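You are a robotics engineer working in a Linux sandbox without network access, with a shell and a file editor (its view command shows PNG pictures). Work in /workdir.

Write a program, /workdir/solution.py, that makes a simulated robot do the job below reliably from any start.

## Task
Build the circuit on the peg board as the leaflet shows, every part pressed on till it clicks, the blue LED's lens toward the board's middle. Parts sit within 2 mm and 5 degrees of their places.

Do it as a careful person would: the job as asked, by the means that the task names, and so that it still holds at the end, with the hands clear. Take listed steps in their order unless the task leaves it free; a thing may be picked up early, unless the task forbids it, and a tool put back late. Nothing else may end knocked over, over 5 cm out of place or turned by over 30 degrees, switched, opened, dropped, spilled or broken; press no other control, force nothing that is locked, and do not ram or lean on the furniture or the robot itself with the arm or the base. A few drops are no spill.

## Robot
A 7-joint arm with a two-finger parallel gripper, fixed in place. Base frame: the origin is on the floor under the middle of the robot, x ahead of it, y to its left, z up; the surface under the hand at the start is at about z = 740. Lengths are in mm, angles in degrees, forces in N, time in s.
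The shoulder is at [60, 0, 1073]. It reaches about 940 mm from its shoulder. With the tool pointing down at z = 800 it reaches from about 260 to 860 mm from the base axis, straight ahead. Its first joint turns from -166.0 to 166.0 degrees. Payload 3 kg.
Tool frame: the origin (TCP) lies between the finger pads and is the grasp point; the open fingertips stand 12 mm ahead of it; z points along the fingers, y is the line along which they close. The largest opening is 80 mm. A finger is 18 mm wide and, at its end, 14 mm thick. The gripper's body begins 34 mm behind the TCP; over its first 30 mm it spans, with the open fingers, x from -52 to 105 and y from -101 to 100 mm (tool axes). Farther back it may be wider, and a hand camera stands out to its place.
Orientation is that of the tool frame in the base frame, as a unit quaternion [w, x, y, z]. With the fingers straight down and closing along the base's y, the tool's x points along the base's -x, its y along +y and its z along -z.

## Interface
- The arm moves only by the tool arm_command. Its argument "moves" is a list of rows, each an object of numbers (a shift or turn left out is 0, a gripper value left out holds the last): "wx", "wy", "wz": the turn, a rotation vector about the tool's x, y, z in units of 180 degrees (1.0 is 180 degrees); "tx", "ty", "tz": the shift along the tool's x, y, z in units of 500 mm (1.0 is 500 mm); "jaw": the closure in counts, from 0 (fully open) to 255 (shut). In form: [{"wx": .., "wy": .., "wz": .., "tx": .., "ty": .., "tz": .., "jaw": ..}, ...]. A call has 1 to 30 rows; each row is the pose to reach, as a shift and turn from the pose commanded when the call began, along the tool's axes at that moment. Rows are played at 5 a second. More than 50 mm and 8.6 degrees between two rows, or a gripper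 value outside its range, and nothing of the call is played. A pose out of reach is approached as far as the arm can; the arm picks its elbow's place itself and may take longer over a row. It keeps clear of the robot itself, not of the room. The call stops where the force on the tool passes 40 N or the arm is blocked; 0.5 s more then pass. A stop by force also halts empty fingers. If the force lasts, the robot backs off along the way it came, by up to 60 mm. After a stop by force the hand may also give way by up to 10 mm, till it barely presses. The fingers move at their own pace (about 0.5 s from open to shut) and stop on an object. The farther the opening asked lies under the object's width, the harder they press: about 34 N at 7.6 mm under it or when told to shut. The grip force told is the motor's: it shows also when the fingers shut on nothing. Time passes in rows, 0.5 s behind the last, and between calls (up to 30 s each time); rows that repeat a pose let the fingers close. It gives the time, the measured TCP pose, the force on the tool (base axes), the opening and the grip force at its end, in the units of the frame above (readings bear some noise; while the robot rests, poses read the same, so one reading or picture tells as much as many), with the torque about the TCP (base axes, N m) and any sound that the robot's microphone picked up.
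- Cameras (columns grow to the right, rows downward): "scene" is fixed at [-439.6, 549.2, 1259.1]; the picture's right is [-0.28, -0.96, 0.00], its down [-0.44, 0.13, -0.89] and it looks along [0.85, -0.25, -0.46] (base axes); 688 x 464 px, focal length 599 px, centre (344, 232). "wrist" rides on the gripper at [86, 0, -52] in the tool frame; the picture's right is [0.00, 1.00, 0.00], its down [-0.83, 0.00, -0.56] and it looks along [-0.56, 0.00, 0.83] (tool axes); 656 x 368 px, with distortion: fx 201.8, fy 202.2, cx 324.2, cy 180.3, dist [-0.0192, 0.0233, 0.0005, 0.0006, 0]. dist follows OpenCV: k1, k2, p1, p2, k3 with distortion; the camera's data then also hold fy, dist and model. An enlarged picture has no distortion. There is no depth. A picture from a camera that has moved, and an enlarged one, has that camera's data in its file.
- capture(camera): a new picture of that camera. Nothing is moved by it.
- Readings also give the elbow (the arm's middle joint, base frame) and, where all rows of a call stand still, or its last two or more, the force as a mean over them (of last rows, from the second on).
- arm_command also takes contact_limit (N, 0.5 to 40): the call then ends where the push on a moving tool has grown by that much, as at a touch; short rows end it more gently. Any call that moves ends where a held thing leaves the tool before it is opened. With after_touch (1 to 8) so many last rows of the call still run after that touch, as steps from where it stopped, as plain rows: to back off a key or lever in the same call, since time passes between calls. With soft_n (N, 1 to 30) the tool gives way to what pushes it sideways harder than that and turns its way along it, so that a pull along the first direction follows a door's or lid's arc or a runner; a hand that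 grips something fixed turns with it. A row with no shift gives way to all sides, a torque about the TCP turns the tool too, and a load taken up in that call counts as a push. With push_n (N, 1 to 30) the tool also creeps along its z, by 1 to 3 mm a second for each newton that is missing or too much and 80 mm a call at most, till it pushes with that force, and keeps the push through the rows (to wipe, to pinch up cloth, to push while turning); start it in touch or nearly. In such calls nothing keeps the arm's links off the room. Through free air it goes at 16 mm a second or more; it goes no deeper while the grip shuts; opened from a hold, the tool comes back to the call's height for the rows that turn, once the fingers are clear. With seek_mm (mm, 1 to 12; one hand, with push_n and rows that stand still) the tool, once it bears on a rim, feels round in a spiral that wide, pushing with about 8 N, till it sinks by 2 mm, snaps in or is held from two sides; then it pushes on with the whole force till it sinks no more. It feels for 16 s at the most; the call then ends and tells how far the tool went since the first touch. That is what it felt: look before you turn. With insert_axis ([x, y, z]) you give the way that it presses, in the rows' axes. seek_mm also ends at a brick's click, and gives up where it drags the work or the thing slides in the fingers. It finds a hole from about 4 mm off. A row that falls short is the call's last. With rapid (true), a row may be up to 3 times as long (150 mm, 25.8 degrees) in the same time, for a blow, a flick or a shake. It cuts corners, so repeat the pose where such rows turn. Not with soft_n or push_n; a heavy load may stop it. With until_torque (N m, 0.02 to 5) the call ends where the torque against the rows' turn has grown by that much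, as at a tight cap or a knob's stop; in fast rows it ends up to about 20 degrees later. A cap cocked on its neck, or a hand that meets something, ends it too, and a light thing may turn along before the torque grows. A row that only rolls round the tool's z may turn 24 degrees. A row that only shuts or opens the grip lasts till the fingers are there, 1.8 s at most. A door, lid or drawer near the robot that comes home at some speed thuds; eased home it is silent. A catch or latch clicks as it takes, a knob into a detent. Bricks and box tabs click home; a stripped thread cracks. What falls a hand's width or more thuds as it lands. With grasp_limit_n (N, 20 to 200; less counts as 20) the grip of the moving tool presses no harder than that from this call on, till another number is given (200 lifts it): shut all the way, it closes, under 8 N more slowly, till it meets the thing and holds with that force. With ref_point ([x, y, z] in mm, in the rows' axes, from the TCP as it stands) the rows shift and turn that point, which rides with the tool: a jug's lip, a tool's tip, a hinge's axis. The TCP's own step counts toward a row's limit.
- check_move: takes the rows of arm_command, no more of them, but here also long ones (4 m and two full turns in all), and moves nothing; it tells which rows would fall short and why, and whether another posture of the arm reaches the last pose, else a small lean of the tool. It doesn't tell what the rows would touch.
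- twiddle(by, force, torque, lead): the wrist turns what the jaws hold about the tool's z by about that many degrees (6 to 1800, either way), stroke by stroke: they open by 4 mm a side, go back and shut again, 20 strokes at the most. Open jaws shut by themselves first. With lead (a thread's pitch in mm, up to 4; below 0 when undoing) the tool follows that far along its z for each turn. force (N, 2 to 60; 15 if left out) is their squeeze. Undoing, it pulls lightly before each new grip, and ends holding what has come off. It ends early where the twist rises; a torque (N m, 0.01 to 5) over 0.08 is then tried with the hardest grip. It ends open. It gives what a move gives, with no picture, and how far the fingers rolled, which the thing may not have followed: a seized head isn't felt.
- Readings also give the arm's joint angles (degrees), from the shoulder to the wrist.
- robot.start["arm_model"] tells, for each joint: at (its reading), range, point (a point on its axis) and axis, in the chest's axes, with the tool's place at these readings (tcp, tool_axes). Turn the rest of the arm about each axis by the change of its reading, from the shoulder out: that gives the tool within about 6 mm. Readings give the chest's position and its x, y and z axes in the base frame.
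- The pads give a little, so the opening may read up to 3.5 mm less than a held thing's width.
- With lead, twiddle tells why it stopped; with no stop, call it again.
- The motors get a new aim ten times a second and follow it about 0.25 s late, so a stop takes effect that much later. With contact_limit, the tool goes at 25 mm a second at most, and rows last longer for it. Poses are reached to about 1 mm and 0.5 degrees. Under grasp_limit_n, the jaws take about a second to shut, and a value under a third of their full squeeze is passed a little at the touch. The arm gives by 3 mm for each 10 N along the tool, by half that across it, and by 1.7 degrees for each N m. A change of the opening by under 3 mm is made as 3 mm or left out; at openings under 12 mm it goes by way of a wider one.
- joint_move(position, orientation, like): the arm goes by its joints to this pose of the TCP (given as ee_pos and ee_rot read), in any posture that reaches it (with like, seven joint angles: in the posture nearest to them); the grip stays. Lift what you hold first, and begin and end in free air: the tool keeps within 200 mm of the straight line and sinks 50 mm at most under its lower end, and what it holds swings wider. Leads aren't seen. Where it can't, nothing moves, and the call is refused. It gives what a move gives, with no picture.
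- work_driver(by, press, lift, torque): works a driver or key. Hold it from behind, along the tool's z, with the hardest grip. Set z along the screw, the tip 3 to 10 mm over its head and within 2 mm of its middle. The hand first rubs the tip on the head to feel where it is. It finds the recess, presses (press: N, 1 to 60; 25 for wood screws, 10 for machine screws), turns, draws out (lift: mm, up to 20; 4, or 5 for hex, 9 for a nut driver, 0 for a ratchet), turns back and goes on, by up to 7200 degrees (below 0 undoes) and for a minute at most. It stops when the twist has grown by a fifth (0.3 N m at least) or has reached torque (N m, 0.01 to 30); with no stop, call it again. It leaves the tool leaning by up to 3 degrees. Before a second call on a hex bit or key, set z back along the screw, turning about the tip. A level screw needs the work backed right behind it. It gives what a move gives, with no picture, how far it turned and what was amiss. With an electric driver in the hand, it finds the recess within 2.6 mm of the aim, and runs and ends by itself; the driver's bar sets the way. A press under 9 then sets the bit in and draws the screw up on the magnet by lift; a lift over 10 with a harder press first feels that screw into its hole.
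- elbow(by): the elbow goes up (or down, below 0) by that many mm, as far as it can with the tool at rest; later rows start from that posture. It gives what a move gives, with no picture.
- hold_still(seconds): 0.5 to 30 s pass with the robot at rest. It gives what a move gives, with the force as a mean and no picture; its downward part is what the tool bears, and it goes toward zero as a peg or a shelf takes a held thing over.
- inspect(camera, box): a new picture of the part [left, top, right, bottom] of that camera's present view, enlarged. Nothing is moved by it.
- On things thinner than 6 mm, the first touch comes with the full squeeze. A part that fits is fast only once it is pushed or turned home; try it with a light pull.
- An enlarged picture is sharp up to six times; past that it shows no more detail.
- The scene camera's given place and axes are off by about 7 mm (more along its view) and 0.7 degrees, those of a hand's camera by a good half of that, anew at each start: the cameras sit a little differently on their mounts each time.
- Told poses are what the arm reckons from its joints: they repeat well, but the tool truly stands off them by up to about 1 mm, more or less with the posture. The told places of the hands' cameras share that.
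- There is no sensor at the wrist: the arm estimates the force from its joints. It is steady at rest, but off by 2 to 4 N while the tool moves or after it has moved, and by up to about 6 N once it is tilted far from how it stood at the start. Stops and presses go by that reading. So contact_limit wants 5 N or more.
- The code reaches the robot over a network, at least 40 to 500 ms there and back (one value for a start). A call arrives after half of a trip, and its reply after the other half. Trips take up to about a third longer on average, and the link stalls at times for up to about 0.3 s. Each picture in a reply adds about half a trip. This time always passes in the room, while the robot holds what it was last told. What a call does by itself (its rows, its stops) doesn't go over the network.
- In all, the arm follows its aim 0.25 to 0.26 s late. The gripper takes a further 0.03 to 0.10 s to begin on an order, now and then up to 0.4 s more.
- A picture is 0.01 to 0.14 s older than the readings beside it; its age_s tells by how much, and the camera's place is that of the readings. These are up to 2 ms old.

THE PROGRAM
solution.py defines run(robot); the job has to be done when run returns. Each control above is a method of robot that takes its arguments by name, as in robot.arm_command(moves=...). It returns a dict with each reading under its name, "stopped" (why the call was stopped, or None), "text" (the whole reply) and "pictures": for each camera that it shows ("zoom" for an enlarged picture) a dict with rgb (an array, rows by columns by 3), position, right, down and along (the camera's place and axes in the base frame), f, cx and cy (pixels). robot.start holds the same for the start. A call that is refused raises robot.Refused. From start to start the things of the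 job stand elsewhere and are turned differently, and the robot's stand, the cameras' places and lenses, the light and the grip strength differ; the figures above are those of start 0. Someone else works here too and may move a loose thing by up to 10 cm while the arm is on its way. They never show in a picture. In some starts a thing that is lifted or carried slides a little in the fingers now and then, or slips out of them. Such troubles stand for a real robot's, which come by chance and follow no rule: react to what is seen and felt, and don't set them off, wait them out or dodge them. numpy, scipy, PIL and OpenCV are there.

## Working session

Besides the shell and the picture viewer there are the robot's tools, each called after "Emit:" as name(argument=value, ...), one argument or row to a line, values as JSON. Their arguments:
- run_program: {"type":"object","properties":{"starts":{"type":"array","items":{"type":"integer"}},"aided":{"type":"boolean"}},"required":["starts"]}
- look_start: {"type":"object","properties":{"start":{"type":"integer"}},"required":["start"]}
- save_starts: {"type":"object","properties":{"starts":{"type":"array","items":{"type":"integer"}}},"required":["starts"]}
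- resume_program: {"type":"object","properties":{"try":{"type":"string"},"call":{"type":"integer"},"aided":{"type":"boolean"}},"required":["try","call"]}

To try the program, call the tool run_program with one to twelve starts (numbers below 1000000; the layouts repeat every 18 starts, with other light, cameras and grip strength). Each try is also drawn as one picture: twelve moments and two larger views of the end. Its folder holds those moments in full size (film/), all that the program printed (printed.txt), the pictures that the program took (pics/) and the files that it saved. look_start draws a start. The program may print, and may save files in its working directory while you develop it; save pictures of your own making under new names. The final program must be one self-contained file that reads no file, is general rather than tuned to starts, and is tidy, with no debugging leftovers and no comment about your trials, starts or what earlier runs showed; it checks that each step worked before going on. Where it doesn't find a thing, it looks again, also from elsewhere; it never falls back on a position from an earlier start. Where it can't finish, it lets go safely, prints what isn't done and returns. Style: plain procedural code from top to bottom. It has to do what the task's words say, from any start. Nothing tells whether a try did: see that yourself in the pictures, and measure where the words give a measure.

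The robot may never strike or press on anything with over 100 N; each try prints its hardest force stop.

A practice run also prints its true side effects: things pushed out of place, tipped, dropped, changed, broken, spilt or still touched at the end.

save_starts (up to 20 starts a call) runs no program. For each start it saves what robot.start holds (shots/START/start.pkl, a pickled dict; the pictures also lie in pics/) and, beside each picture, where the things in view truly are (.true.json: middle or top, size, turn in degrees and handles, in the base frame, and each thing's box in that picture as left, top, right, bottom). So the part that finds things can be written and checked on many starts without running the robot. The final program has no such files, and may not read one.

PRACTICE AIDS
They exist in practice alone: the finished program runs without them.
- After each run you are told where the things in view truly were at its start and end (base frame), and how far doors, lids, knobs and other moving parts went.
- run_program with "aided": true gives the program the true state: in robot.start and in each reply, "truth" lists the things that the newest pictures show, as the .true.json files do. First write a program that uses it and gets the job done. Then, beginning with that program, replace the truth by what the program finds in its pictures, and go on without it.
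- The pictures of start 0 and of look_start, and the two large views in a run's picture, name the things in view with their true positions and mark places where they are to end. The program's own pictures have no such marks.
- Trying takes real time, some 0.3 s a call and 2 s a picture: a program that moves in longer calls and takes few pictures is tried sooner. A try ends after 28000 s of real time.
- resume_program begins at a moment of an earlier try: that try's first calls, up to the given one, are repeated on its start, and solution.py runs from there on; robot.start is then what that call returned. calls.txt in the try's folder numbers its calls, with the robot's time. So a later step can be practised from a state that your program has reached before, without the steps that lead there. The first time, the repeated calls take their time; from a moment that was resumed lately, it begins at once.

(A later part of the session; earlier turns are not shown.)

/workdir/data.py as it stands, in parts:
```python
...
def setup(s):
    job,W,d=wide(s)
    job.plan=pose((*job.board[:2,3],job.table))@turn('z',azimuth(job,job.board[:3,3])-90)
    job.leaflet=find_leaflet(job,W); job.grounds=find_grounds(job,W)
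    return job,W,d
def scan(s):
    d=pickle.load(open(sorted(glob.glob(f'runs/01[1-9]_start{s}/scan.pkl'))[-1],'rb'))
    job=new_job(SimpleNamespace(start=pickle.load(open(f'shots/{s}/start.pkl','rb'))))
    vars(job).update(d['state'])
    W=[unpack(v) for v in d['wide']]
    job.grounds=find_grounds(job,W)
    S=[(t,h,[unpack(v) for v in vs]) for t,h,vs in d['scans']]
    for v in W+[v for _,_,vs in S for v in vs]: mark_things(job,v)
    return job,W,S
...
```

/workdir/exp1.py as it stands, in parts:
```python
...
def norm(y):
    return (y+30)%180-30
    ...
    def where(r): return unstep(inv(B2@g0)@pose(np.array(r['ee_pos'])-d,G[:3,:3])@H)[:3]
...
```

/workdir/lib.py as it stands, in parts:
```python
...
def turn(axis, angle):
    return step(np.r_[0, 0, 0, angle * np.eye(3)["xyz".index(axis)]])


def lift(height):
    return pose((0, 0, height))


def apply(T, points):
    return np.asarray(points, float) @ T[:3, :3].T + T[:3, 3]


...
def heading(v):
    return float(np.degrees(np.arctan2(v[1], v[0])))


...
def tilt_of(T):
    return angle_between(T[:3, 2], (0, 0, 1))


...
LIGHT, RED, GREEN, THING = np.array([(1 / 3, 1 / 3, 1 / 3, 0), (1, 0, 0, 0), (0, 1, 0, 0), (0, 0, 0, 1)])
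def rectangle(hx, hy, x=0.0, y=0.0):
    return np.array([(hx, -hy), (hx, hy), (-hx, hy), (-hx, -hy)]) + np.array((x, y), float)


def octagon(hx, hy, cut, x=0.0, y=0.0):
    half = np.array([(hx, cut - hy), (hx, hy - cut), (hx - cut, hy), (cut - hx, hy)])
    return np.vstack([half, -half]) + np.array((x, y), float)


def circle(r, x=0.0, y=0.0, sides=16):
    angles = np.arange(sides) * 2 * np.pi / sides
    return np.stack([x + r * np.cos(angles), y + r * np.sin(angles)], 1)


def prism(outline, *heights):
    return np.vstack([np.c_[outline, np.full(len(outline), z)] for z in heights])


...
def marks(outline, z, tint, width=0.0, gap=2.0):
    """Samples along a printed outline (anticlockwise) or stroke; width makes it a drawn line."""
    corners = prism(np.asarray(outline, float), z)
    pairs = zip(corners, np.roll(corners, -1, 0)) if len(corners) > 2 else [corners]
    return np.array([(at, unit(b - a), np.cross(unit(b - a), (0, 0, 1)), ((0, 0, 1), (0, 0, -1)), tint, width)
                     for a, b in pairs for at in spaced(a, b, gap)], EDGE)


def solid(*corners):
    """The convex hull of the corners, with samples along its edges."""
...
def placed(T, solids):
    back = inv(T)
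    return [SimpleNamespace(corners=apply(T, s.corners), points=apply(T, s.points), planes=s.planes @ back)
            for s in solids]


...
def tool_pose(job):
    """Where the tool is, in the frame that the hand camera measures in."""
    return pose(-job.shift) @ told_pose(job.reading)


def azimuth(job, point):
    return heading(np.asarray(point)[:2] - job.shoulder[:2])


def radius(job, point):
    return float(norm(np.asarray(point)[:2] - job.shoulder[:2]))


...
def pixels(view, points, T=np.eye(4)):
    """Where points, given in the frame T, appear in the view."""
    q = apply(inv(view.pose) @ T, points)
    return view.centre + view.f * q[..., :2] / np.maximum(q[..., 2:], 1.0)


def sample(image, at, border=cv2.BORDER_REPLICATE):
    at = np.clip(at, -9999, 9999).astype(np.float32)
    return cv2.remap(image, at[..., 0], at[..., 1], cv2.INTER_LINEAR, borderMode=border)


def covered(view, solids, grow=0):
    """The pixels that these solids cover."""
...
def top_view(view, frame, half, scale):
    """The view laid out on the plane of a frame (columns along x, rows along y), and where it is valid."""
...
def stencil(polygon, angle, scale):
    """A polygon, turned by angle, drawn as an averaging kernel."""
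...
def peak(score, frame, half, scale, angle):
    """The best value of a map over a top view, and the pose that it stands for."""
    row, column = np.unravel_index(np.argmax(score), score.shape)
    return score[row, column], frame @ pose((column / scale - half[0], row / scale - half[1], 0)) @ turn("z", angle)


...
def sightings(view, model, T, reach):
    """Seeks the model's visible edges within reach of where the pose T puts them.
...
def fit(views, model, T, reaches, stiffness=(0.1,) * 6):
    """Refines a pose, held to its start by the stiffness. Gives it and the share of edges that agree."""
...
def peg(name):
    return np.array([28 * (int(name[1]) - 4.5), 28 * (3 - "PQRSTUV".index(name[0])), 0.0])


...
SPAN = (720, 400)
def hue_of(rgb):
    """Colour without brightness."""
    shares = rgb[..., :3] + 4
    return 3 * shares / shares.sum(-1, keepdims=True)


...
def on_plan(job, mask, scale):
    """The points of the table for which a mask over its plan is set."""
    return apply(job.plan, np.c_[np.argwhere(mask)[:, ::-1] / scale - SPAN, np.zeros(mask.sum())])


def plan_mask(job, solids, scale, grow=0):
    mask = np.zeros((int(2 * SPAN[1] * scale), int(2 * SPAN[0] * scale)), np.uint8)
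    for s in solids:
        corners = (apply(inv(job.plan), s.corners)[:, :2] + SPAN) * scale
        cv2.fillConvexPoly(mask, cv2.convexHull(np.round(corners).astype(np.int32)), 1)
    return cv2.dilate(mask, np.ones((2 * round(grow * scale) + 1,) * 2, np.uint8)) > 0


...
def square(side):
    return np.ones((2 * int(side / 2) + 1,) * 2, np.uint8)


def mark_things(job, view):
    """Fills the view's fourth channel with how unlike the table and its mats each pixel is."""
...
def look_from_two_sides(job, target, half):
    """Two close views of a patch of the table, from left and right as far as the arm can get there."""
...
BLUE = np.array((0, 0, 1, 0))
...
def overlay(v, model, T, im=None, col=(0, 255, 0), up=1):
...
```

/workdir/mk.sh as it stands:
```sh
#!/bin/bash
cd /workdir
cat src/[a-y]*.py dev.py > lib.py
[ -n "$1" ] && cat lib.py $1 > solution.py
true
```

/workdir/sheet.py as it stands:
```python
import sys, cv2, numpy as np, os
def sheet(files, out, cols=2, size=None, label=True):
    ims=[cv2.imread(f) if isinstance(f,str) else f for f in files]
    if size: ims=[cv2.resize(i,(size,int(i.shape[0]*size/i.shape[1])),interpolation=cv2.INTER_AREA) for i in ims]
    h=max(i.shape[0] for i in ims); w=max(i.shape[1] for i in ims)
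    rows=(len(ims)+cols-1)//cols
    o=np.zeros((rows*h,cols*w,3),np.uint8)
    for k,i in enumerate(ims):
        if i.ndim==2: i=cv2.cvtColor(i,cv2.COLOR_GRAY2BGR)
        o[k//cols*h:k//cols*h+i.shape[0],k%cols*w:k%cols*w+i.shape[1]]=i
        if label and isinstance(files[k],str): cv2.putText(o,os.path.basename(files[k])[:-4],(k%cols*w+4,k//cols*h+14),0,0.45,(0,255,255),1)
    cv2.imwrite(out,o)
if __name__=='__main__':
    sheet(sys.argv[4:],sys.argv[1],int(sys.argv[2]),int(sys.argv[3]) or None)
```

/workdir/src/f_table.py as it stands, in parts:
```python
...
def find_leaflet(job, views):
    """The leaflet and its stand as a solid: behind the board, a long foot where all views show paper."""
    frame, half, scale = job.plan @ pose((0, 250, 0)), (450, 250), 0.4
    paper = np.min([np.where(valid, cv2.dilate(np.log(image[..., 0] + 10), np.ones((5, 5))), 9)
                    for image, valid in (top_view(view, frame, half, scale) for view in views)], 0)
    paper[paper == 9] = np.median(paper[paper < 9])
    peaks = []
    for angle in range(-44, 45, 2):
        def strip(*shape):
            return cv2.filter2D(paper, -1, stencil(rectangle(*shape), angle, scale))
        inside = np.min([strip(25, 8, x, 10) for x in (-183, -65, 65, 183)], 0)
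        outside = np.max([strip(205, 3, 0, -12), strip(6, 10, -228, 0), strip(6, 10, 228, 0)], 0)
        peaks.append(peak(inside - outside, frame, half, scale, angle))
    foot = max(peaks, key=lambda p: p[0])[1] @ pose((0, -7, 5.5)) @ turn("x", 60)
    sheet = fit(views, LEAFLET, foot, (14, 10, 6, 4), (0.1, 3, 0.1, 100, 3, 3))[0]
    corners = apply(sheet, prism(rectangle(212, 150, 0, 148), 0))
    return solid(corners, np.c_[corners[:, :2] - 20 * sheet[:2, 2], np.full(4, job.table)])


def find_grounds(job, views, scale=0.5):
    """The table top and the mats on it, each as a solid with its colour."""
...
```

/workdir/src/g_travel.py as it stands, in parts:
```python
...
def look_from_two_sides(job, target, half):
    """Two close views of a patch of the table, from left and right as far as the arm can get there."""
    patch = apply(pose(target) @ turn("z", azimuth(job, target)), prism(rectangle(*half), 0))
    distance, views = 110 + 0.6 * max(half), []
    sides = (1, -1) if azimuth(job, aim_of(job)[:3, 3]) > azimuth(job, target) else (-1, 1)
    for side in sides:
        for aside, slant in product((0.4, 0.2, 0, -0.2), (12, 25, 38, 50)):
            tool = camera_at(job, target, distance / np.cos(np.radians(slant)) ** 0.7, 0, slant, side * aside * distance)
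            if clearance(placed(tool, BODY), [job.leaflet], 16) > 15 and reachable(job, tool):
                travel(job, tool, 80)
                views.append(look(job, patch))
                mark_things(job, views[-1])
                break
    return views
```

View /workdir/view/a.png

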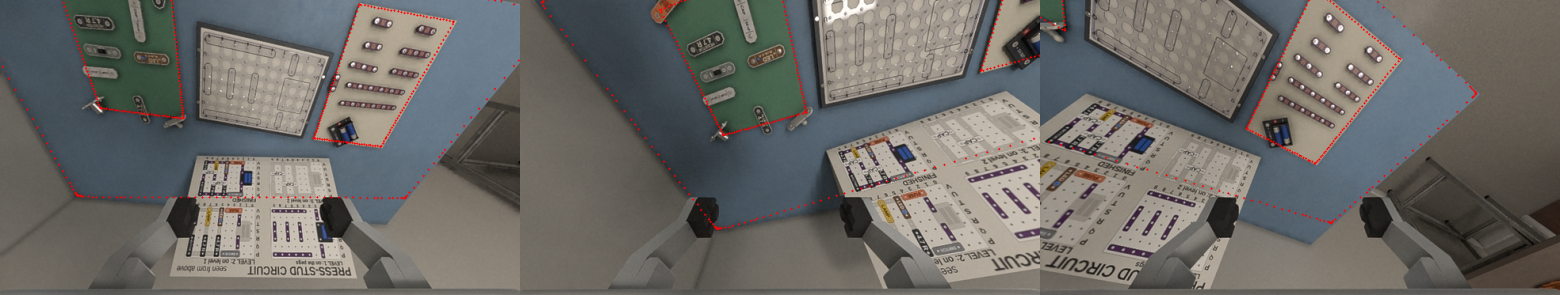

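```bash
cd /workdir && cat > src/h_parts.py <<'EOF'


# ---------------------------------------------------------------- the parts
# A part's frame lies on its top face midway between its end studs, x along the row of studs.

PLATE, FOOT = 4.2, 7.35  # the plate's underside, and the sockets' rims, below the top face


def hold(axis, centre, width, cost):
    """A way to pinch a part: along which of its axes, where, and how wide it is there."""
    return SimpleNamespace(axis=np.eye(3)["xyz".index(axis)], centre=np.array(centre, float), width=width, cost=cost)


def kind_of(name, studs, outline, printed, mounted=(), holds=()):
    """A kind of part: its solids, the edges that show it by its contour, its print or both, and its holds."""
    solids = [solid(prism(outline, -0.4, 0.5 - PLATE)), *mounted]
    solids += [solid(prism(circle(4.4, x, sides=10), 0.5 - PLATE, -FOOT)) for x in studs]
    solids += [solid(prism(circle(1.85, x, sides=6), -0.4, 2.8)) for x in studs]
    contour, printed = np.concatenate([s.edges for s in solids]), np.concatenate(printed)
    (hx, hy), y, z = np.ptp(outline, axis=0) / 2, outline[:, 1].mean(), -PLATE / 2
    offsets = [x for x in (0, 6, -6, 13, -13, 24, -24, 45, -45, 64, -64) if abs(x) < hx - 7]
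    holds = [hold("y", (x, y, z), 2 * hy, abs(x) / 6) for x in offsets] + list(holds)
    holds += [hold("z", (x, 0, -2.3), 10.2, 8) for x in (studs[0], studs[-1])]
    if hx < 39:
        holds.append(hold("x", (0, y, z), 2 * hx, 3 if hx < 36 else 12))
    return SimpleNamespace(name=name, solids=solids, corners=np.vstack([s.corners for s in solids]), size=(hx, hy),
                           middle=y, holds=holds, edges=np.concatenate([contour, printed]),
                           contour=SimpleNamespace(solids=solids, edges=contour),
                           print=SimpleNamespace(solids=solids, edges=printed))


def link(name, count):
    studs = 28 * (np.arange(count) - (count - 1) / 2)
    printed = [marks(circle(4.48, x), 0.3, GREEN) for x in studs]
    printed += [marks([(x + d, -3.5), (x + d, 3.5)], 0, GREEN, 1.0, 1.2) for x in studs[:-1] for d in (11, 14, 17)]
    return kind_of(name, studs, octagon(studs[-1] + 7.1, 6.5, 3.7), printed)


def module(name, label, ink, mounted=(), holds=()):
    """A grey plate with a label; the tint label tells that from the plate, and ink its lines from it."""
    printed = [marks([(x, -7.5), (x, 7.5)], 0, ink, 0.6, 1.2) for x in (-21.41, 21.41)]
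    if label is not None:
        printed += [marks(circle(4.44, x), 0.57, -label) for x in (-28, 28)]
        printed += [marks(octagon(37.55, 9.75, 5.4), 0, label)]
    return kind_of(name, (-28, 28), octagon(38.9, 11.1, 6.2), printed, mounted, holds)


def column(*rings, x=0.0):
    return solid(*(prism(circle(r, x, sides=12), z) for r, z in rings))


TWO, THREE, SIX = link("two-stud link", 2), link("three-stud link", 3), link("six-stud link", 6)
RESISTOR = module("resistor", -LIGHT, LIGHT)
SWITCH = module("switch", -RED, LIGHT, [solid(prism(rectangle(8.4, 4.4), 0, 2.5)), solid(prism(rectangle(6.8, 3), 2.5, 9))])
FUSE = module("fuse", -BLUE, -RED, [solid(prism(rectangle(5, 3), 0, 4))])
LED = module("LED", -BLUE, LIGHT, [column((2.6, 0), (2.6, 5), x=16)])
CAPACITOR = module("capacitor", None, -LIGHT, [column((2.6, 0), (2.6, 6))])
LAMP = module("lamp", -BLUE, -RED, [column((6.5, 0), (6.5, 4.5)), column((5, 4.5), (5, 13)),
                                    column((3.8, 13), (5.7, 18), (5.4, 22), (2.5, 25))],
              [hold("x", (0, 0, z), 11.4, 3) for z in (9, 12)])
MOTOR = module("motor", -LIGHT, LIGHT, [column((9.9, 0), (9.9, 24.5))],
               [hold("x", (0, 0, z), 19.8, 3) for z in (12, 17)])
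BATTERY = kind_of("battery", (-28, 28), rectangle(38.6, 31.2, 0, 20.7),
                  [marks(circle(4.44, x), 0.57, LIGHT) for x in (-28, 28)]
                  + [marks(rectangle(3.4, 4.6, x, y), 0, RED) for x, y in ((-34.5, 21.2), (34.5, 40.2))],
                  [solid(prism(rectangle(29.4, 19.6, 0, 31), 0, 7), prism(rectangle(29.4, 13, 0, 31.5), 14.3)),
                   *(solid(prism(rectangle(1.3, 19.7, x, 31), 0, 13.3)) for x in (-28.1, 28.1))],
                  [hold("x", (0, 29, 7), 58.8, 2)])

# The leaflet, level by level. A part's x runs from its first peg to its second: so the battery's
# cells lie toward column 0, and the LED's lens toward the board's middle.
CIRCUIT = (((BATTERY, "T2", "R2"), (TWO, "P2", "Q2"), (TWO, "U2", "V2"), (SIX, "P4", "P9"), (SIX, "V4", "V9"),
            (THREE, "R5", "T5"), (THREE, "R7", "T7"), (THREE, "R9", "T9")),
           ((TWO, "Q2", "R2"), (TWO, "T2", "U2"), (SWITCH, "P2", "P4"), (FUSE, "V2", "V4"), (RESISTOR, "P5", "R5"),
            (RESISTOR, "P7", "R7"), (RESISTOR, "T9", "V9"), (LED, "V5", "T5"), (LAMP, "T7", "V7"), (MOTOR, "P9", "R9")),
           ((CAPACITOR, "R5", "R7"), (CAPACITOR, "T7", "T9")))


def places_of_circuit():
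    """Each part's place, as its pose on the board when it is snapped on."""
    return [SimpleNamespace(kind=kind, level=level, name=f"{kind.name} {a}-{b}",
                            pose=pose((peg(a) + peg(b)) / 2) @ lift(12.35 + 7.0 * level) @ turn("z", heading(peg(b) - peg(a))))
            for level, row in enumerate(CIRCUIT) for kind, a, b in row]


def solids_of(parts, frame=np.eye(4)):
    return [s for part in parts for s in placed(frame @ part.pose, part.kind.solids)]
EOF
cat > src/i_find.py <<'EOF'


# ---------------------------------------------------------------- finding the loose parts

ON_EDGE = (38.9, 3.5)
STANCES = ([(kind, kind.size, roll, 0) for kind in (TWO, THREE, SIX) for roll in (0, 45, -45, 100, -100, 180)]
           + [(kind, kind.size, 0, 0) for kind in (RESISTOR, CAPACITOR, FUSE)] + [(CAPACITOR, CAPACITOR.size, 180, 0)]
           + [(kind, ON_EDGE, 100, flip) for kind in (LAMP, MOTOR) for flip in (0, 180)]
           + [(BATTERY, BATTERY.size, 0, flip) for flip in (0, 90, 180, 270)])


def unexplained(views, solids, frame, half, scale):
    """A top view of what the solids leave unexplained: 1 where all views show a thing, -1 where one shows none."""
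    layers = []
    for view in views:
        free = view.known & ~covered(view, solids, 1 + round(2 * view.f / (view.pose[2, 3] - frame[2, 3])))
        layer = SimpleNamespace(**{**vars(view), "image": view.image[..., 3] / 127.5 - 1, "clear": np.float32(free)})
        slices = [top_view(layer, frame @ lift(z), half, scale) for z in (-3, 3)]
        layers.append([np.where(valid, image, np.nan) for image, valid in slices])
    return np.nan_to_num(np.fmin.reduce(layers)).max(0)


def blobs_of(mask, least):
    """The mask's patches of at least so many pixels, the largest first."""
    _, labels, sizes, _ = cv2.connectedComponentsWithStats(cv2.morphologyEx(np.uint8(mask), cv2.MORPH_OPEN, np.ones((2, 2))))
    return [labels == 1 + k for k in np.argsort(-sizes[1:, 4]) if sizes[1 + k, 4] >= least]


def guesses(shown, frame, half, scale):
    """Kinds and rough poses that might account for a blob in a top view."""
    bars = {}
    for size in {stance[1] for stance in STANCES}:
        scores = ((cv2.filter2D(shown, -1, stencil(rectangle(*size), angle, scale), borderType=cv2.BORDER_CONSTANT), angle)
                  for angle in range(0, 180, 5))
        filled, T = max((peak(score, frame, half, scale, angle) for score, angle in scores), key=lambda p: p[0])
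        if filled > (0.0 if size == ON_EDGE else 0.3):
            bars[size] = T
    return [(kind, bars[size] @ turn("z", flip) @ turn("x", roll) @ pose((0, -kind.middle, 2)))
            for kind, size, roll, flip in STANCES if size in bars]


def colour_at(job, views, T, xs, ys, z=0.0):
    """The middling colour of a grid of points of a part, in the view where it is least glaring."""
    x, y = np.meshgrid(xs, ys)
    grid = np.stack([x, y, np.full(x.shape, z)], -1)
    colours = [np.median(sample(view.image, pixels(view, grid, T)), (0, 1))[:3] for view in views]
    return min(colours, key=sum) / job.white


def named_module(job, views, T):
    """Which module lies face up at T, by its label and what stands on it; and its pose."""
    label = colour_at(job, views, T, np.r_[-33:34:2.0], (-8, -7, -6, 6, 7, 8))
    rim = colour_at(job, views, T, np.r_[-30:31:2.0], (-10.3, 10.3)).mean()
    red, green, blue = hue_of(label)
    if red - blue < 0.2:
        middle = colour_at(job, views, T, np.r_[-5:6.0], (-2, 0, 2), 2).mean()
        top = min(colour_at(job, views, T, np.r_[-2:3.0] + x, np.r_[-2:3.0] + y, 24.5).mean() for x, y in circle(6, sides=6))
        return (CAPACITOR if label.mean() > 0.85 * rim else SWITCH if middle < 0.55 * label.mean()
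                else MOTOR if top > 0.65 * rim else RESISTOR), T
    if green - blue > 1.7 * (red - green):
        return LAMP, T
    lenses = [hue_of(colour_at(job, views, T, np.r_[-1:2.0] + x, (-1, 0, 1), 3))[2] for x in (16, -16)]
    return (LED, T @ turn("z", 180 * np.argmax(lenses))) if max(lenses) > 1.1 else (FUSE, T)


def best_guess(job, views, candidates):
    """The candidate whose edges the views bear out best, if they show it well and whole."""
    best, most = None, 0
    for kind, T in candidates:
        T = fit(views, kind.contour, T, (7, 4, 2), (0.1, 0.1, 0.3, 0.2, 0.5, 0.1))[0]
        if kind.size == RESISTOR.size and tilt_of(T) < 50:
            kind, T = named_module(job, views, fit(views, kind, T, (2, 1))[0])
        T = fit(views, kind, T, (2, 1, 0.6))[0]
        found = [sightings(view, kind, T, 0.6) for view in views]
        agreed, sought = sum(len(f[0]) for f in found), sum(f[3] for f in found)
        if agreed > 0.62 * sought and 2 * agreed - sought > most and apply(T, kind.corners)[:, 2].min() > job.table - 2.5:
            best, most = SimpleNamespace(kind=kind, pose=T), 2 * agreed - sought
    whole = best and all(sample(view.clear, pixels(view, best.kind.corners, best.pose)[None], cv2.BORDER_CONSTANT).min() > 0.99
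                         for view in views)
    return best if whole else None


def scan(job, target, half):
    """Looks closely at a patch of the table and adds the parts there that are not yet known."""
    views = look_from_two_sides(job, target, half)
    frame, half, scale = pose((*target[:2], job.table + 8)), np.full(2, norm(half)), 0.5
    dismissed = False
    while len(views) > 1:
        shown = unexplained(views, solids_of(job.loose), frame, half, scale)
        blobs = blobs_of(np.where(dismissed, 0, shown) > 0, 150 * scale ** 2)
        if not blobs:
            break
        blob = cv2.dilate(np.uint8(blobs[0]), square(3)) > 0
        part = best_guess(job, views, guesses(np.where(blob, shown, np.minimum(shown, 0)), frame, half, scale))
        if part and all(norm(part.pose[:3, 3] - other.pose[:3, 3]) > 5 for other in job.loose):
            job.loose.append(part)
        else:
            dismissed = dismissed | blob


def survey(job, views):
    """Scans whatever the wide views show on the table beyond the known parts; the rest is kept as clutter."""
    scale, tried = 0.5, []
    for view in views:
        mark_things(job, view)
    table = cv2.erode(np.uint8(plan_mask(job, [job.grounds[0].solid], scale)), square(16 * scale)) > 0
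    table &= ~plan_mask(job, [job.leaflet], scale, 6)
    while True:
        shown = unexplained(views, solids_of(job.loose), job.plan @ lift(8), SPAN, scale)
        patches = [on_plan(job, blob, scale) for blob in blobs_of((shown > 0) & table, 90 * scale ** 2)]
        patches = [p for p in patches if radius(job, p.mean(0)) < 950]
        tries = [sum(norm(p.mean(0) - spot) < 25 for spot in tried) for p in patches]
        if min(tries, default=2) > 1:
            job.clutter = [solid(prism(p[:, :2], job.table, job.table + 20)) for p in patches]
            return
        here = tool_pose(job)[:3, 3]
        order = sorted(zip(tries, patches), key=lambda pair: (pair[0], norm(pair[1].mean(0) - here)))
        frame = turn("z", azimuth(job, order[0][1].mean(0)))
        group = apply(inv(frame), order[0][1])
        tried.append(order[0][1].mean(0))
        for count, patch in order[1:]:
            larger = np.vstack([group, apply(inv(frame), patch)])
            if count == 0 and (np.ptp(larger, axis=0)[:2] < (125, 200)).all():
                group = larger
                tried.append(patch.mean(0))
        target = apply(frame, (group.min(0) + group.max(0)) / 2) + (0, 0, 10)
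        scan(job, target, np.maximum(np.ptp(group, axis=0)[:2] / 2 + 18, 55 + 25 * order[0][0]))
EOF
sed -i 's/^LIGHT, RED, GREEN, THING = .*/RED, GREEN, BLUE, THING = np.eye(4)\nLIGHT = (RED + GREEN + BLUE) \/ 3/' src/b_shapes.py
sed -i 's/^def scan(s):/def scans(s):/' data.py
./mk.sh; cat > t11.py <<'EOF'
from data import *
import lib
for s in map(int,sys.argv[1:]):
    job,W,S=scans(s); job.loose=[]
    t0=time.time()
    for i,(t,h,vs) in enumerate(S):
        lib.look_from_two_sides=lambda *a:vs
        scan(job,t,h)
    print(s,len(job.loose),round(time.time()-t0),'; '.join(f"{p.kind.name[:5]} {p.pose[0,3]:.0f},{p.pose[1,3]:.0f} t{tilt_of(p.pose):.0f}" for p in job.loose))
    left=[on_plan(job,b,.5) for b in blobs_of(unexplained(W,solids_of(job.loose),job.plan@lift(8),SPAN,.5)>0,22)]
    print('   left',[(p.mean(0)[:2].round().tolist(),len(p)*4) for p in left])
EOF
python t11.py 6 9 12 13 15 17
```

```text
6 20 15 six-s 173,633 t2; three 106,640 t2; three 64,587 t0; two-s 172,574 t1; six-s 204,664 t3; three 320,669 t2; two-s 298,591 t34; two-s 157,483 t0; two-s 183,443 t0; batte 258,711 t2; capac 676,215 t0; resis 602,293 t1; switc 655,158 t0; resis 599,142 t1; LED 564,257 t0; capac 525,220 t0; resis 456,200 t4; motor 734,262 t94; lamp 694,310 t99; fuse 582,73 t4
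   left []
9 11 11 batte 212,846 t8; capac 641,247 t0; capac 662,347 t8; lamp 631,392 t116; resis 566,172 t0; resis 519,249 t0; LED 483,285 t0; fuse 500,164 t0; resis 402,222 t6; motor 738,273 t108; switc 604,210 t0
   left [([655.0, 555.0], 3040), ([710.0, 547.0], 2332), ([213.0, 566.0], 788), ([281.0, 642.0], 512), ([327.0, 688.0], 456), ([31.0, 632.0], 364), ([10.0, 612.0], 348), ([81.0, 667.0], 328), ([119.0, 691.0], 324), ([99.0, 711.0], 320), ([252.0, 657.0], 316), ([283.0, 714.0], 316), ([203.0, 685.0], 300), ([139.0, 671.0], 300), ([129.0, 518.0], 296), ([179.0, 699.0], 296), ([62.0, 688.0], 292), ([227.0, 671.0], 292), ([159.0, 652.0], 268), ([179.0, 632.0], 256), ([83.0, 543.0], 228)]
12 10 10 capac 487,238 t0; resis 456,195 t0; resis 399,263 t1; capac 636,260 t1; resis 549,323 t1; lamp 577,391 t95; switc 580,205 t1; LED 518,280 t0; motor 745,281 t102; fuse 572,96 t12
   left [([209.0, 764.0], 3832), ([240.0, 624.0], 620), ([167.0, 536.0], 416), ([313.0, 687.0], 332), ([-9.0, 640.0], 312), ([122.0, 746.0], 304), ([293.0, 669.0], 292), ([138.0, 526.0], 284), ([57.0, 693.0], 284), ([164.0, 709.0], 276), ([143.0, 729.0], 276), ([77.0, 673.0], 268), ([69.0, 724.0], 260), ([271.0, 651.0], 256), ([185.0, 691.0], 256), ([127.0, 625.0], 256), ([207.0, 673.0], 248), ([27.0, 662.0], 236), ([47.0, 642.0], 236), ([82.0, 550.0], 224)]
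13 19 14 six-s 279,598 t1; six-s 248,568 t1; three 137,563 t1; two-s 330,614 t1; three 220,406 t3; two-s 175,491 t1; two-s 217,478 t4; two-s 377,551 t0; batte 274,733 t0; three 352,485 t161; capac 685,197 t3; lamp 709,275 t101; LED 603,197 t4; fuse 602,31 t5; resis 479,144 t12; motor 860,171 t102; resis 800,219 t21; switc 710,104 t0; resis 673,66 t1
   left [([549.0, 107.0], 1852), ([340.0, 482.0], 180), ([406.0, 553.0], 96)]
15 10 11 three 173,459 t1; LED 557,302 t1; capac 534,216 t1; lamp 655,318 t0; capac 684,201 t0; switc 644,167 t0; motor 692,334 t20; fuse 551,69 t6; resis 484,159 t6; resis 603,133 t0
   left [([216.0, 766.0], 3948), ([774.0, 216.0], 1324), ([176.0, 699.0], 292), ([156.0, 719.0], 288), ([246.0, 709.0], 284), ([197.0, 679.0], 284), ([264.0, 730.0], 276), ([57.0, 639.0], 260), ([164.0, 639.0], 260), ([125.0, 681.0], 260), ([145.0, 660.0], 260), ([76.0, 618.0], 256), ([36.0, 598.0], 252), ([216.0, 661.0], 248), ([236.0, 641.0], 244), ([165.0, 542.0], 240), ([201.0, 597.0], 236), ([182.0, 618.0], 228), ([106.0, 524.0], 220), ([337.0, 686.0], 220), ([550.0, 312.0], 180)]
17 19 13 six-s 255,749 t1; six-s 223,720 t1; three 125,701 t2; three 156,730 t3; two-s 97,659 t4; batte 257,818 t1; two-s 327,789 t6; two-s 193,626 t1; two-s 270,566 t1; three 416,682 t0; resis 713,435 t5; lamp 764,395 t102; LED 667,322 t0; switc 725,244 t0; fuse 655,165 t2; resis 690,204 t0; capac 609,276 t0; resis 571,214 t4; capac 760,284 t0
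   left [([862.0, 304.0], 1056)]
```

```bash
cd /workdir && cat > t13.py <<'EOF'
from data import *
import lib
ims=[]
for s,i in ((15,6),(17,-1)):
    job,W,S=scans(s); job.loose=[]
    t,h,vs=S[i]
    frame, half, scale = pose((*t[:2], job.table + 8)), np.full(2, norm(h)), 0.5
    shown = unexplained(vs, [], frame, half, scale)
    blob=cv2.dilate(np.uint8(blobs_of(shown>0,30)[0]), square(3)) > 0
    res=[]
    for kind,T in guesses(np.where(blob, shown, np.minimum(shown, 0)), frame, half, scale):
        T = fit(vs, kind.contour, T, (7, 4, 2), (0.1, 0.1, 0.3, 0.2, 0.5, 0.1))[0]
        T = fit(vs, kind, T, (2, 1, 0.6))[0]
        found = [sightings(view, kind, T, 0.6) for view in vs]
        a,n=sum(len(f[0]) for f in found), sum(f[3] for f in found)
        res.append((2*a-n,a/n,kind,T))
    res.sort(key=lambda r:-r[0])
    print([(r[0],round(r[1],2),r[2].name,round(tilt_of(r[3]))) for r in res[:4]])
    r=[r for r in res if r[2] is MOTOR][0]
    ims+=[overlay(v,r[2],r[3]) for v in vs]+[cv2.resize(((shown+1)*127).astype(np.uint8),(370,370),interpolation=0)]
sheet([cv2.resize(i,(int(i.shape[1]*300/i.shape[0]),300)) for i in ims],'view/a.png',3)
EOF
python t13.py
```

```text
[(-13, 0.0, 'lamp', 100), (-13, 0.0, 'motor', 100), (-28, 0.0, 'lamp', 100), (-39, 0.0, 'motor', 100)]
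[(-45, 0.21, 'two-stud link', 171), (-55, 0.14, 'two-stud link', 122), (-82, 0.22, 'two-stud link', 118), (-104, 0.21, 'two-stud link', 6)]
```

View /workdir/view/a.png

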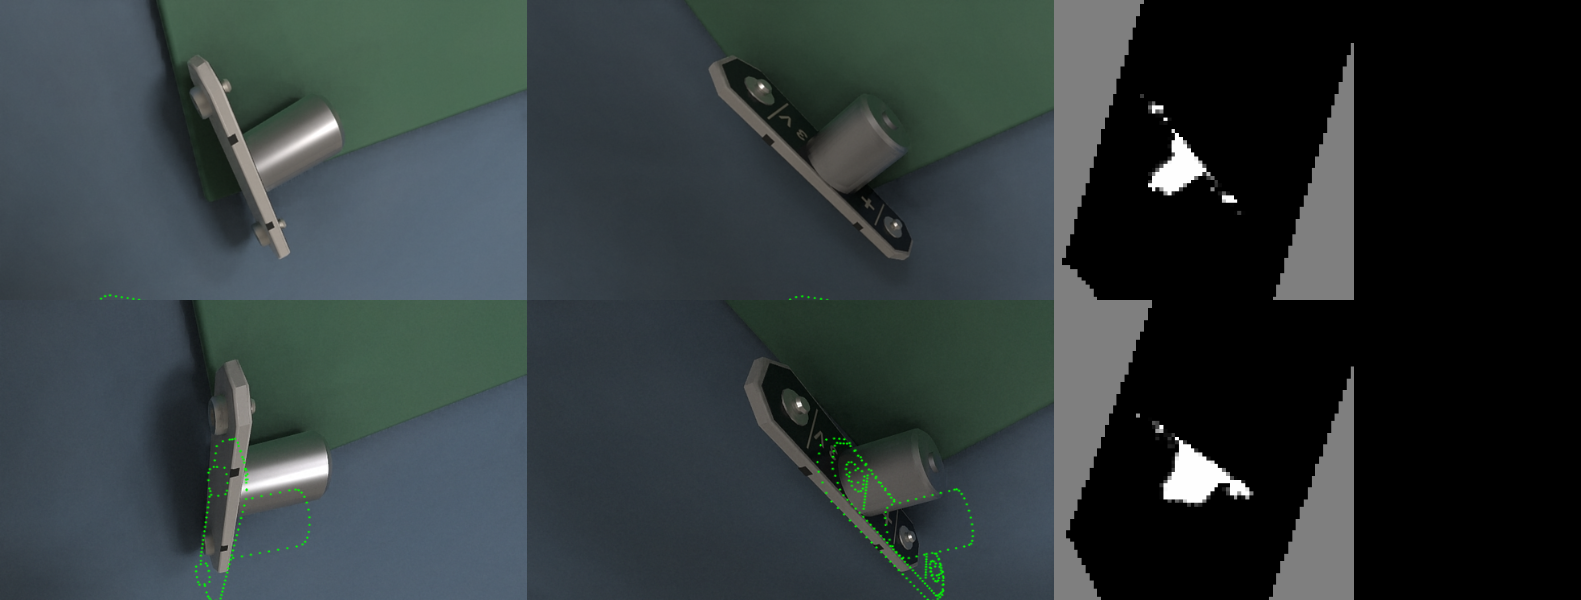

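```bash
cd /workdir && python - <<'EOF'
s=open('src/i_find.py').read()
a=s.index('def unexplained'); b=s.index('def blobs_of')
s=s[:a]+'''def unexplained(views, solids, frame, half, scale):
    """Level slices through what the solids leave unexplained: 1 where all views show a thing, -1 where one shows none."""
    layers = []
    for view in views:
        free = view.known & ~covered(view, solids, 1 + round(2 * view.f / (view.pose[2, 3] - frame[2, 3])))
        layer = SimpleNamespace(**{**vars(view), "image": view.image[..., 3] / 127.5 - 1, "clear": np.float32(free)})
        slices = [top_view(layer, frame @ lift(z), half, scale) for z in (5, 11, 17, 22)]
        layers.append([np.where(valid, image, np.nan) for image, valid in slices])
    return np.nan_to_num(np.fmin.reduce(layers), nan=-0.1)


'''+s[b:]
a=s.index('def guesses'); b=s.index('def colour_at')
s=s[:a]+'''def guesses(slices, blob, frame, half, scale):
    """Kinds and rough poses that might account for a blob."""
    bars = {}
    for size in {stance[1] for stance in STANCES}:
        shown, height = (slices[1:].max(0), 12) if size == ON_EDGE else (slices[:2].max(0), 8)
        peaks = [peak(np.where(blob, cv2.filter2D(shown, -1, stencil(rectangle(*size), angle, scale)), -1),
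                      frame @ lift(height), half, scale, angle) for angle in range(0, 180, 5)]
        filled, T = max(peaks, key=lambda p: p[0])
        if filled > (-0.3 if size == ON_EDGE else 0.3):
            bars[size] = T
    return [(kind, bars[size] @ turn("z", flip) @ turn("x", roll) @ pose((0, -kind.middle, 2)))
            for kind, size, roll, flip in STANCES if size in bars]


'''+s[b:]
s=s.replace('''    colours = [np.median(sample(view.image, pixels(view, grid, T)), (0, 1))[:3] for view in views]
    return min(colours, key=sum) / job.white''','''    colours = [np.median(sample(view.image, pixels(view, grid, T)), (0, 1)) for view in views]
    return min((colour[:3] * (colour[3] > 100) for colour in colours), key=sum) / job.white''')
s=s.replace('''"""The middling colour of a grid of points of a part, in the view where it is least glaring."""''','''"""The middling colour at a grid of points of a part where it glares least; black if a view shows no thing there."""''')
s=s.replace("pose((*target[:2], job.table + 8)), np.full","pose((*target[:2], job.table)), np.full")
s=s.replace('''        shown = unexplained(views, solids_of(job.loose), frame, half, scale)
        blobs = blobs_of(np.where(dismissed, 0, shown) > 0, 150 * scale ** 2)''','''        slices = unexplained(views, solids_of(job.loose), frame, half, scale)
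        blobs = blobs_of(np.where(dismissed, 0, slices[:3].max(0)) > 0, 150 * scale ** 2)''')
s=s.replace("guesses(np.where(blob, shown, np.minimum(shown, 0)), frame, half, scale)","guesses(slices, blob, frame, half, scale)")
s=s.replace('''        shown = unexplained(views, solids_of(job.loose), job.plan @ lift(8), SPAN, scale)
        patches = [on_plan(job, blob, scale) for blob in blobs_of((shown > 0) & table, 90 * scale ** 2)]''','''        shown = unexplained(views, solids_of(job.loose), job.plan, SPAN, scale)[:3].max(0) > 0
        shown = cv2.morphologyEx(np.uint8(shown & table), cv2.MORPH_CLOSE, square(10 * scale))
        patches = [on_plan(job, blob, scale) for blob in blobs_of(shown, 120 * scale ** 2)]''')
open('src/i_find.py','w').write(s)
s=open('src/f_table.py').read()
s=s.replace("corners[:, :2] - 20 * sheet[:2, 2]","corners[:, :2] - np.outer(corners[:, 2] - job.table, sheet[:2, 2]) / 2")
open('src/f_table.py','w').write(s)
s=open('src/g_travel.py').read()
s=s.replace("110 + 0.6 * max(half), []","max(110 + 0.6 * max(half), 2.3 * half[0]), []")
open('src/g_travel.py','w').write(s)
s=open('t11.py').read()
s=s.replace("job.plan@lift(8),SPAN,.5)>0,22)","job.plan,SPAN,.5)[:3].max(0)>0,30)").replace("for p in left]","for p in left if azimuth(job,p.mean(0))<70 or s in(6,13,17)]")
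open('t11.py','w').write(s)
s=open('data.py').read()
s=s.replace("    job.grounds=find_grounds(job,W)\n    S=","    job.leaflet=find_leaflet(job,W); job.grounds=find_grounds(job,W)\n    S=")
open('data.py','w').write(s)
EOF
./mk.sh; python t11.py 6 9 12 13 15 17
```

```text
6 20 14 six-s 173,633 t2; three 106,640 t2; three 64,587 t0; two-s 172,574 t0; six-s 204,664 t3; three 320,669 t2; two-s 298,591 t34; two-s 157,483 t0; two-s 183,443 t0; batte 258,711 t2; capac 676,215 t0; resis 602,293 t1; switc 655,158 t0; resis 599,142 t1; LED 564,257 t0; capac 525,220 t0; resis 456,200 t4; motor 734,262 t94; lamp 694,310 t99; fuse 582,73 t4
   left []
9 13 10 three 189,689 t1; two-s 79,664 t1; batte 212,846 t8; capac 641,247 t0; capac 662,347 t8; lamp 631,392 t116; resis 566,172 t0; LED 483,285 t0; resis 519,249 t0; fuse 500,164 t0; resis 402,222 t6; motor 738,273 t108; switc 604,210 t0
   left [([677.0, 551.0], 5908), ([326.0, 688.0], 468)]
12 11 10 two-s 77,669 t1; capac 487,238 t0; resis 456,195 t0; resis 399,263 t1; capac 636,260 t1; resis 549,323 t1; lamp 577,391 t95; switc 580,205 t1; LED 518,280 t0; motor 745,281 t102; fuse 572,96 t12
   left [([313.0, 687.0], 348)]
13 19 14 six-s 279,598 t1; six-s 248,568 t1; three 137,563 t1; two-s 330,614 t1; three 220,406 t3; two-s 175,491 t1; two-s 217,478 t3; two-s 377,551 t0; batte 274,733 t0; three 352,485 t161; capac 685,197 t3; lamp 709,275 t101; LED 603,197 t4; fuse 602,31 t5; resis 479,144 t12; motor 860,171 t102; resis 800,219 t21; switc 710,104 t0; resis 673,66 t1
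   left [([549.0, 107.0], 1856), ([346.0, 484.0], 644)]
15 11 12 three 173,459 t1; LED 557,302 t1; capac 534,216 t1; lamp 655,318 t0; capac 684,201 t0; resis 692,334 t20; switc 644,167 t0; fuse 551,69 t6; resis 484,159 t6; motor 765,215 t92; resis 603,133 t0
   left [([336.0, 684.0], 256), ([550.0, 312.0], 180)]
17 20 14 six-s 255,749 t1; six-s 223,720 t1; three 125,701 t2; three 156,730 t3; two-s 97,659 t4; batte 257,818 t2; two-s 327,789 t6; two-s 193,626 t1; two-s 270,566 t1; three 416,682 t1; resis 713,435 t5; lamp 764,395 t102; LED 667,322 t0; switc 725,244 t0; fuse 655,165 t2; resis 690,204 t0; capac 609,276 t0; resis 571,214 t4; capac 760,284 t0; motor 853,303 t89
   left []
```

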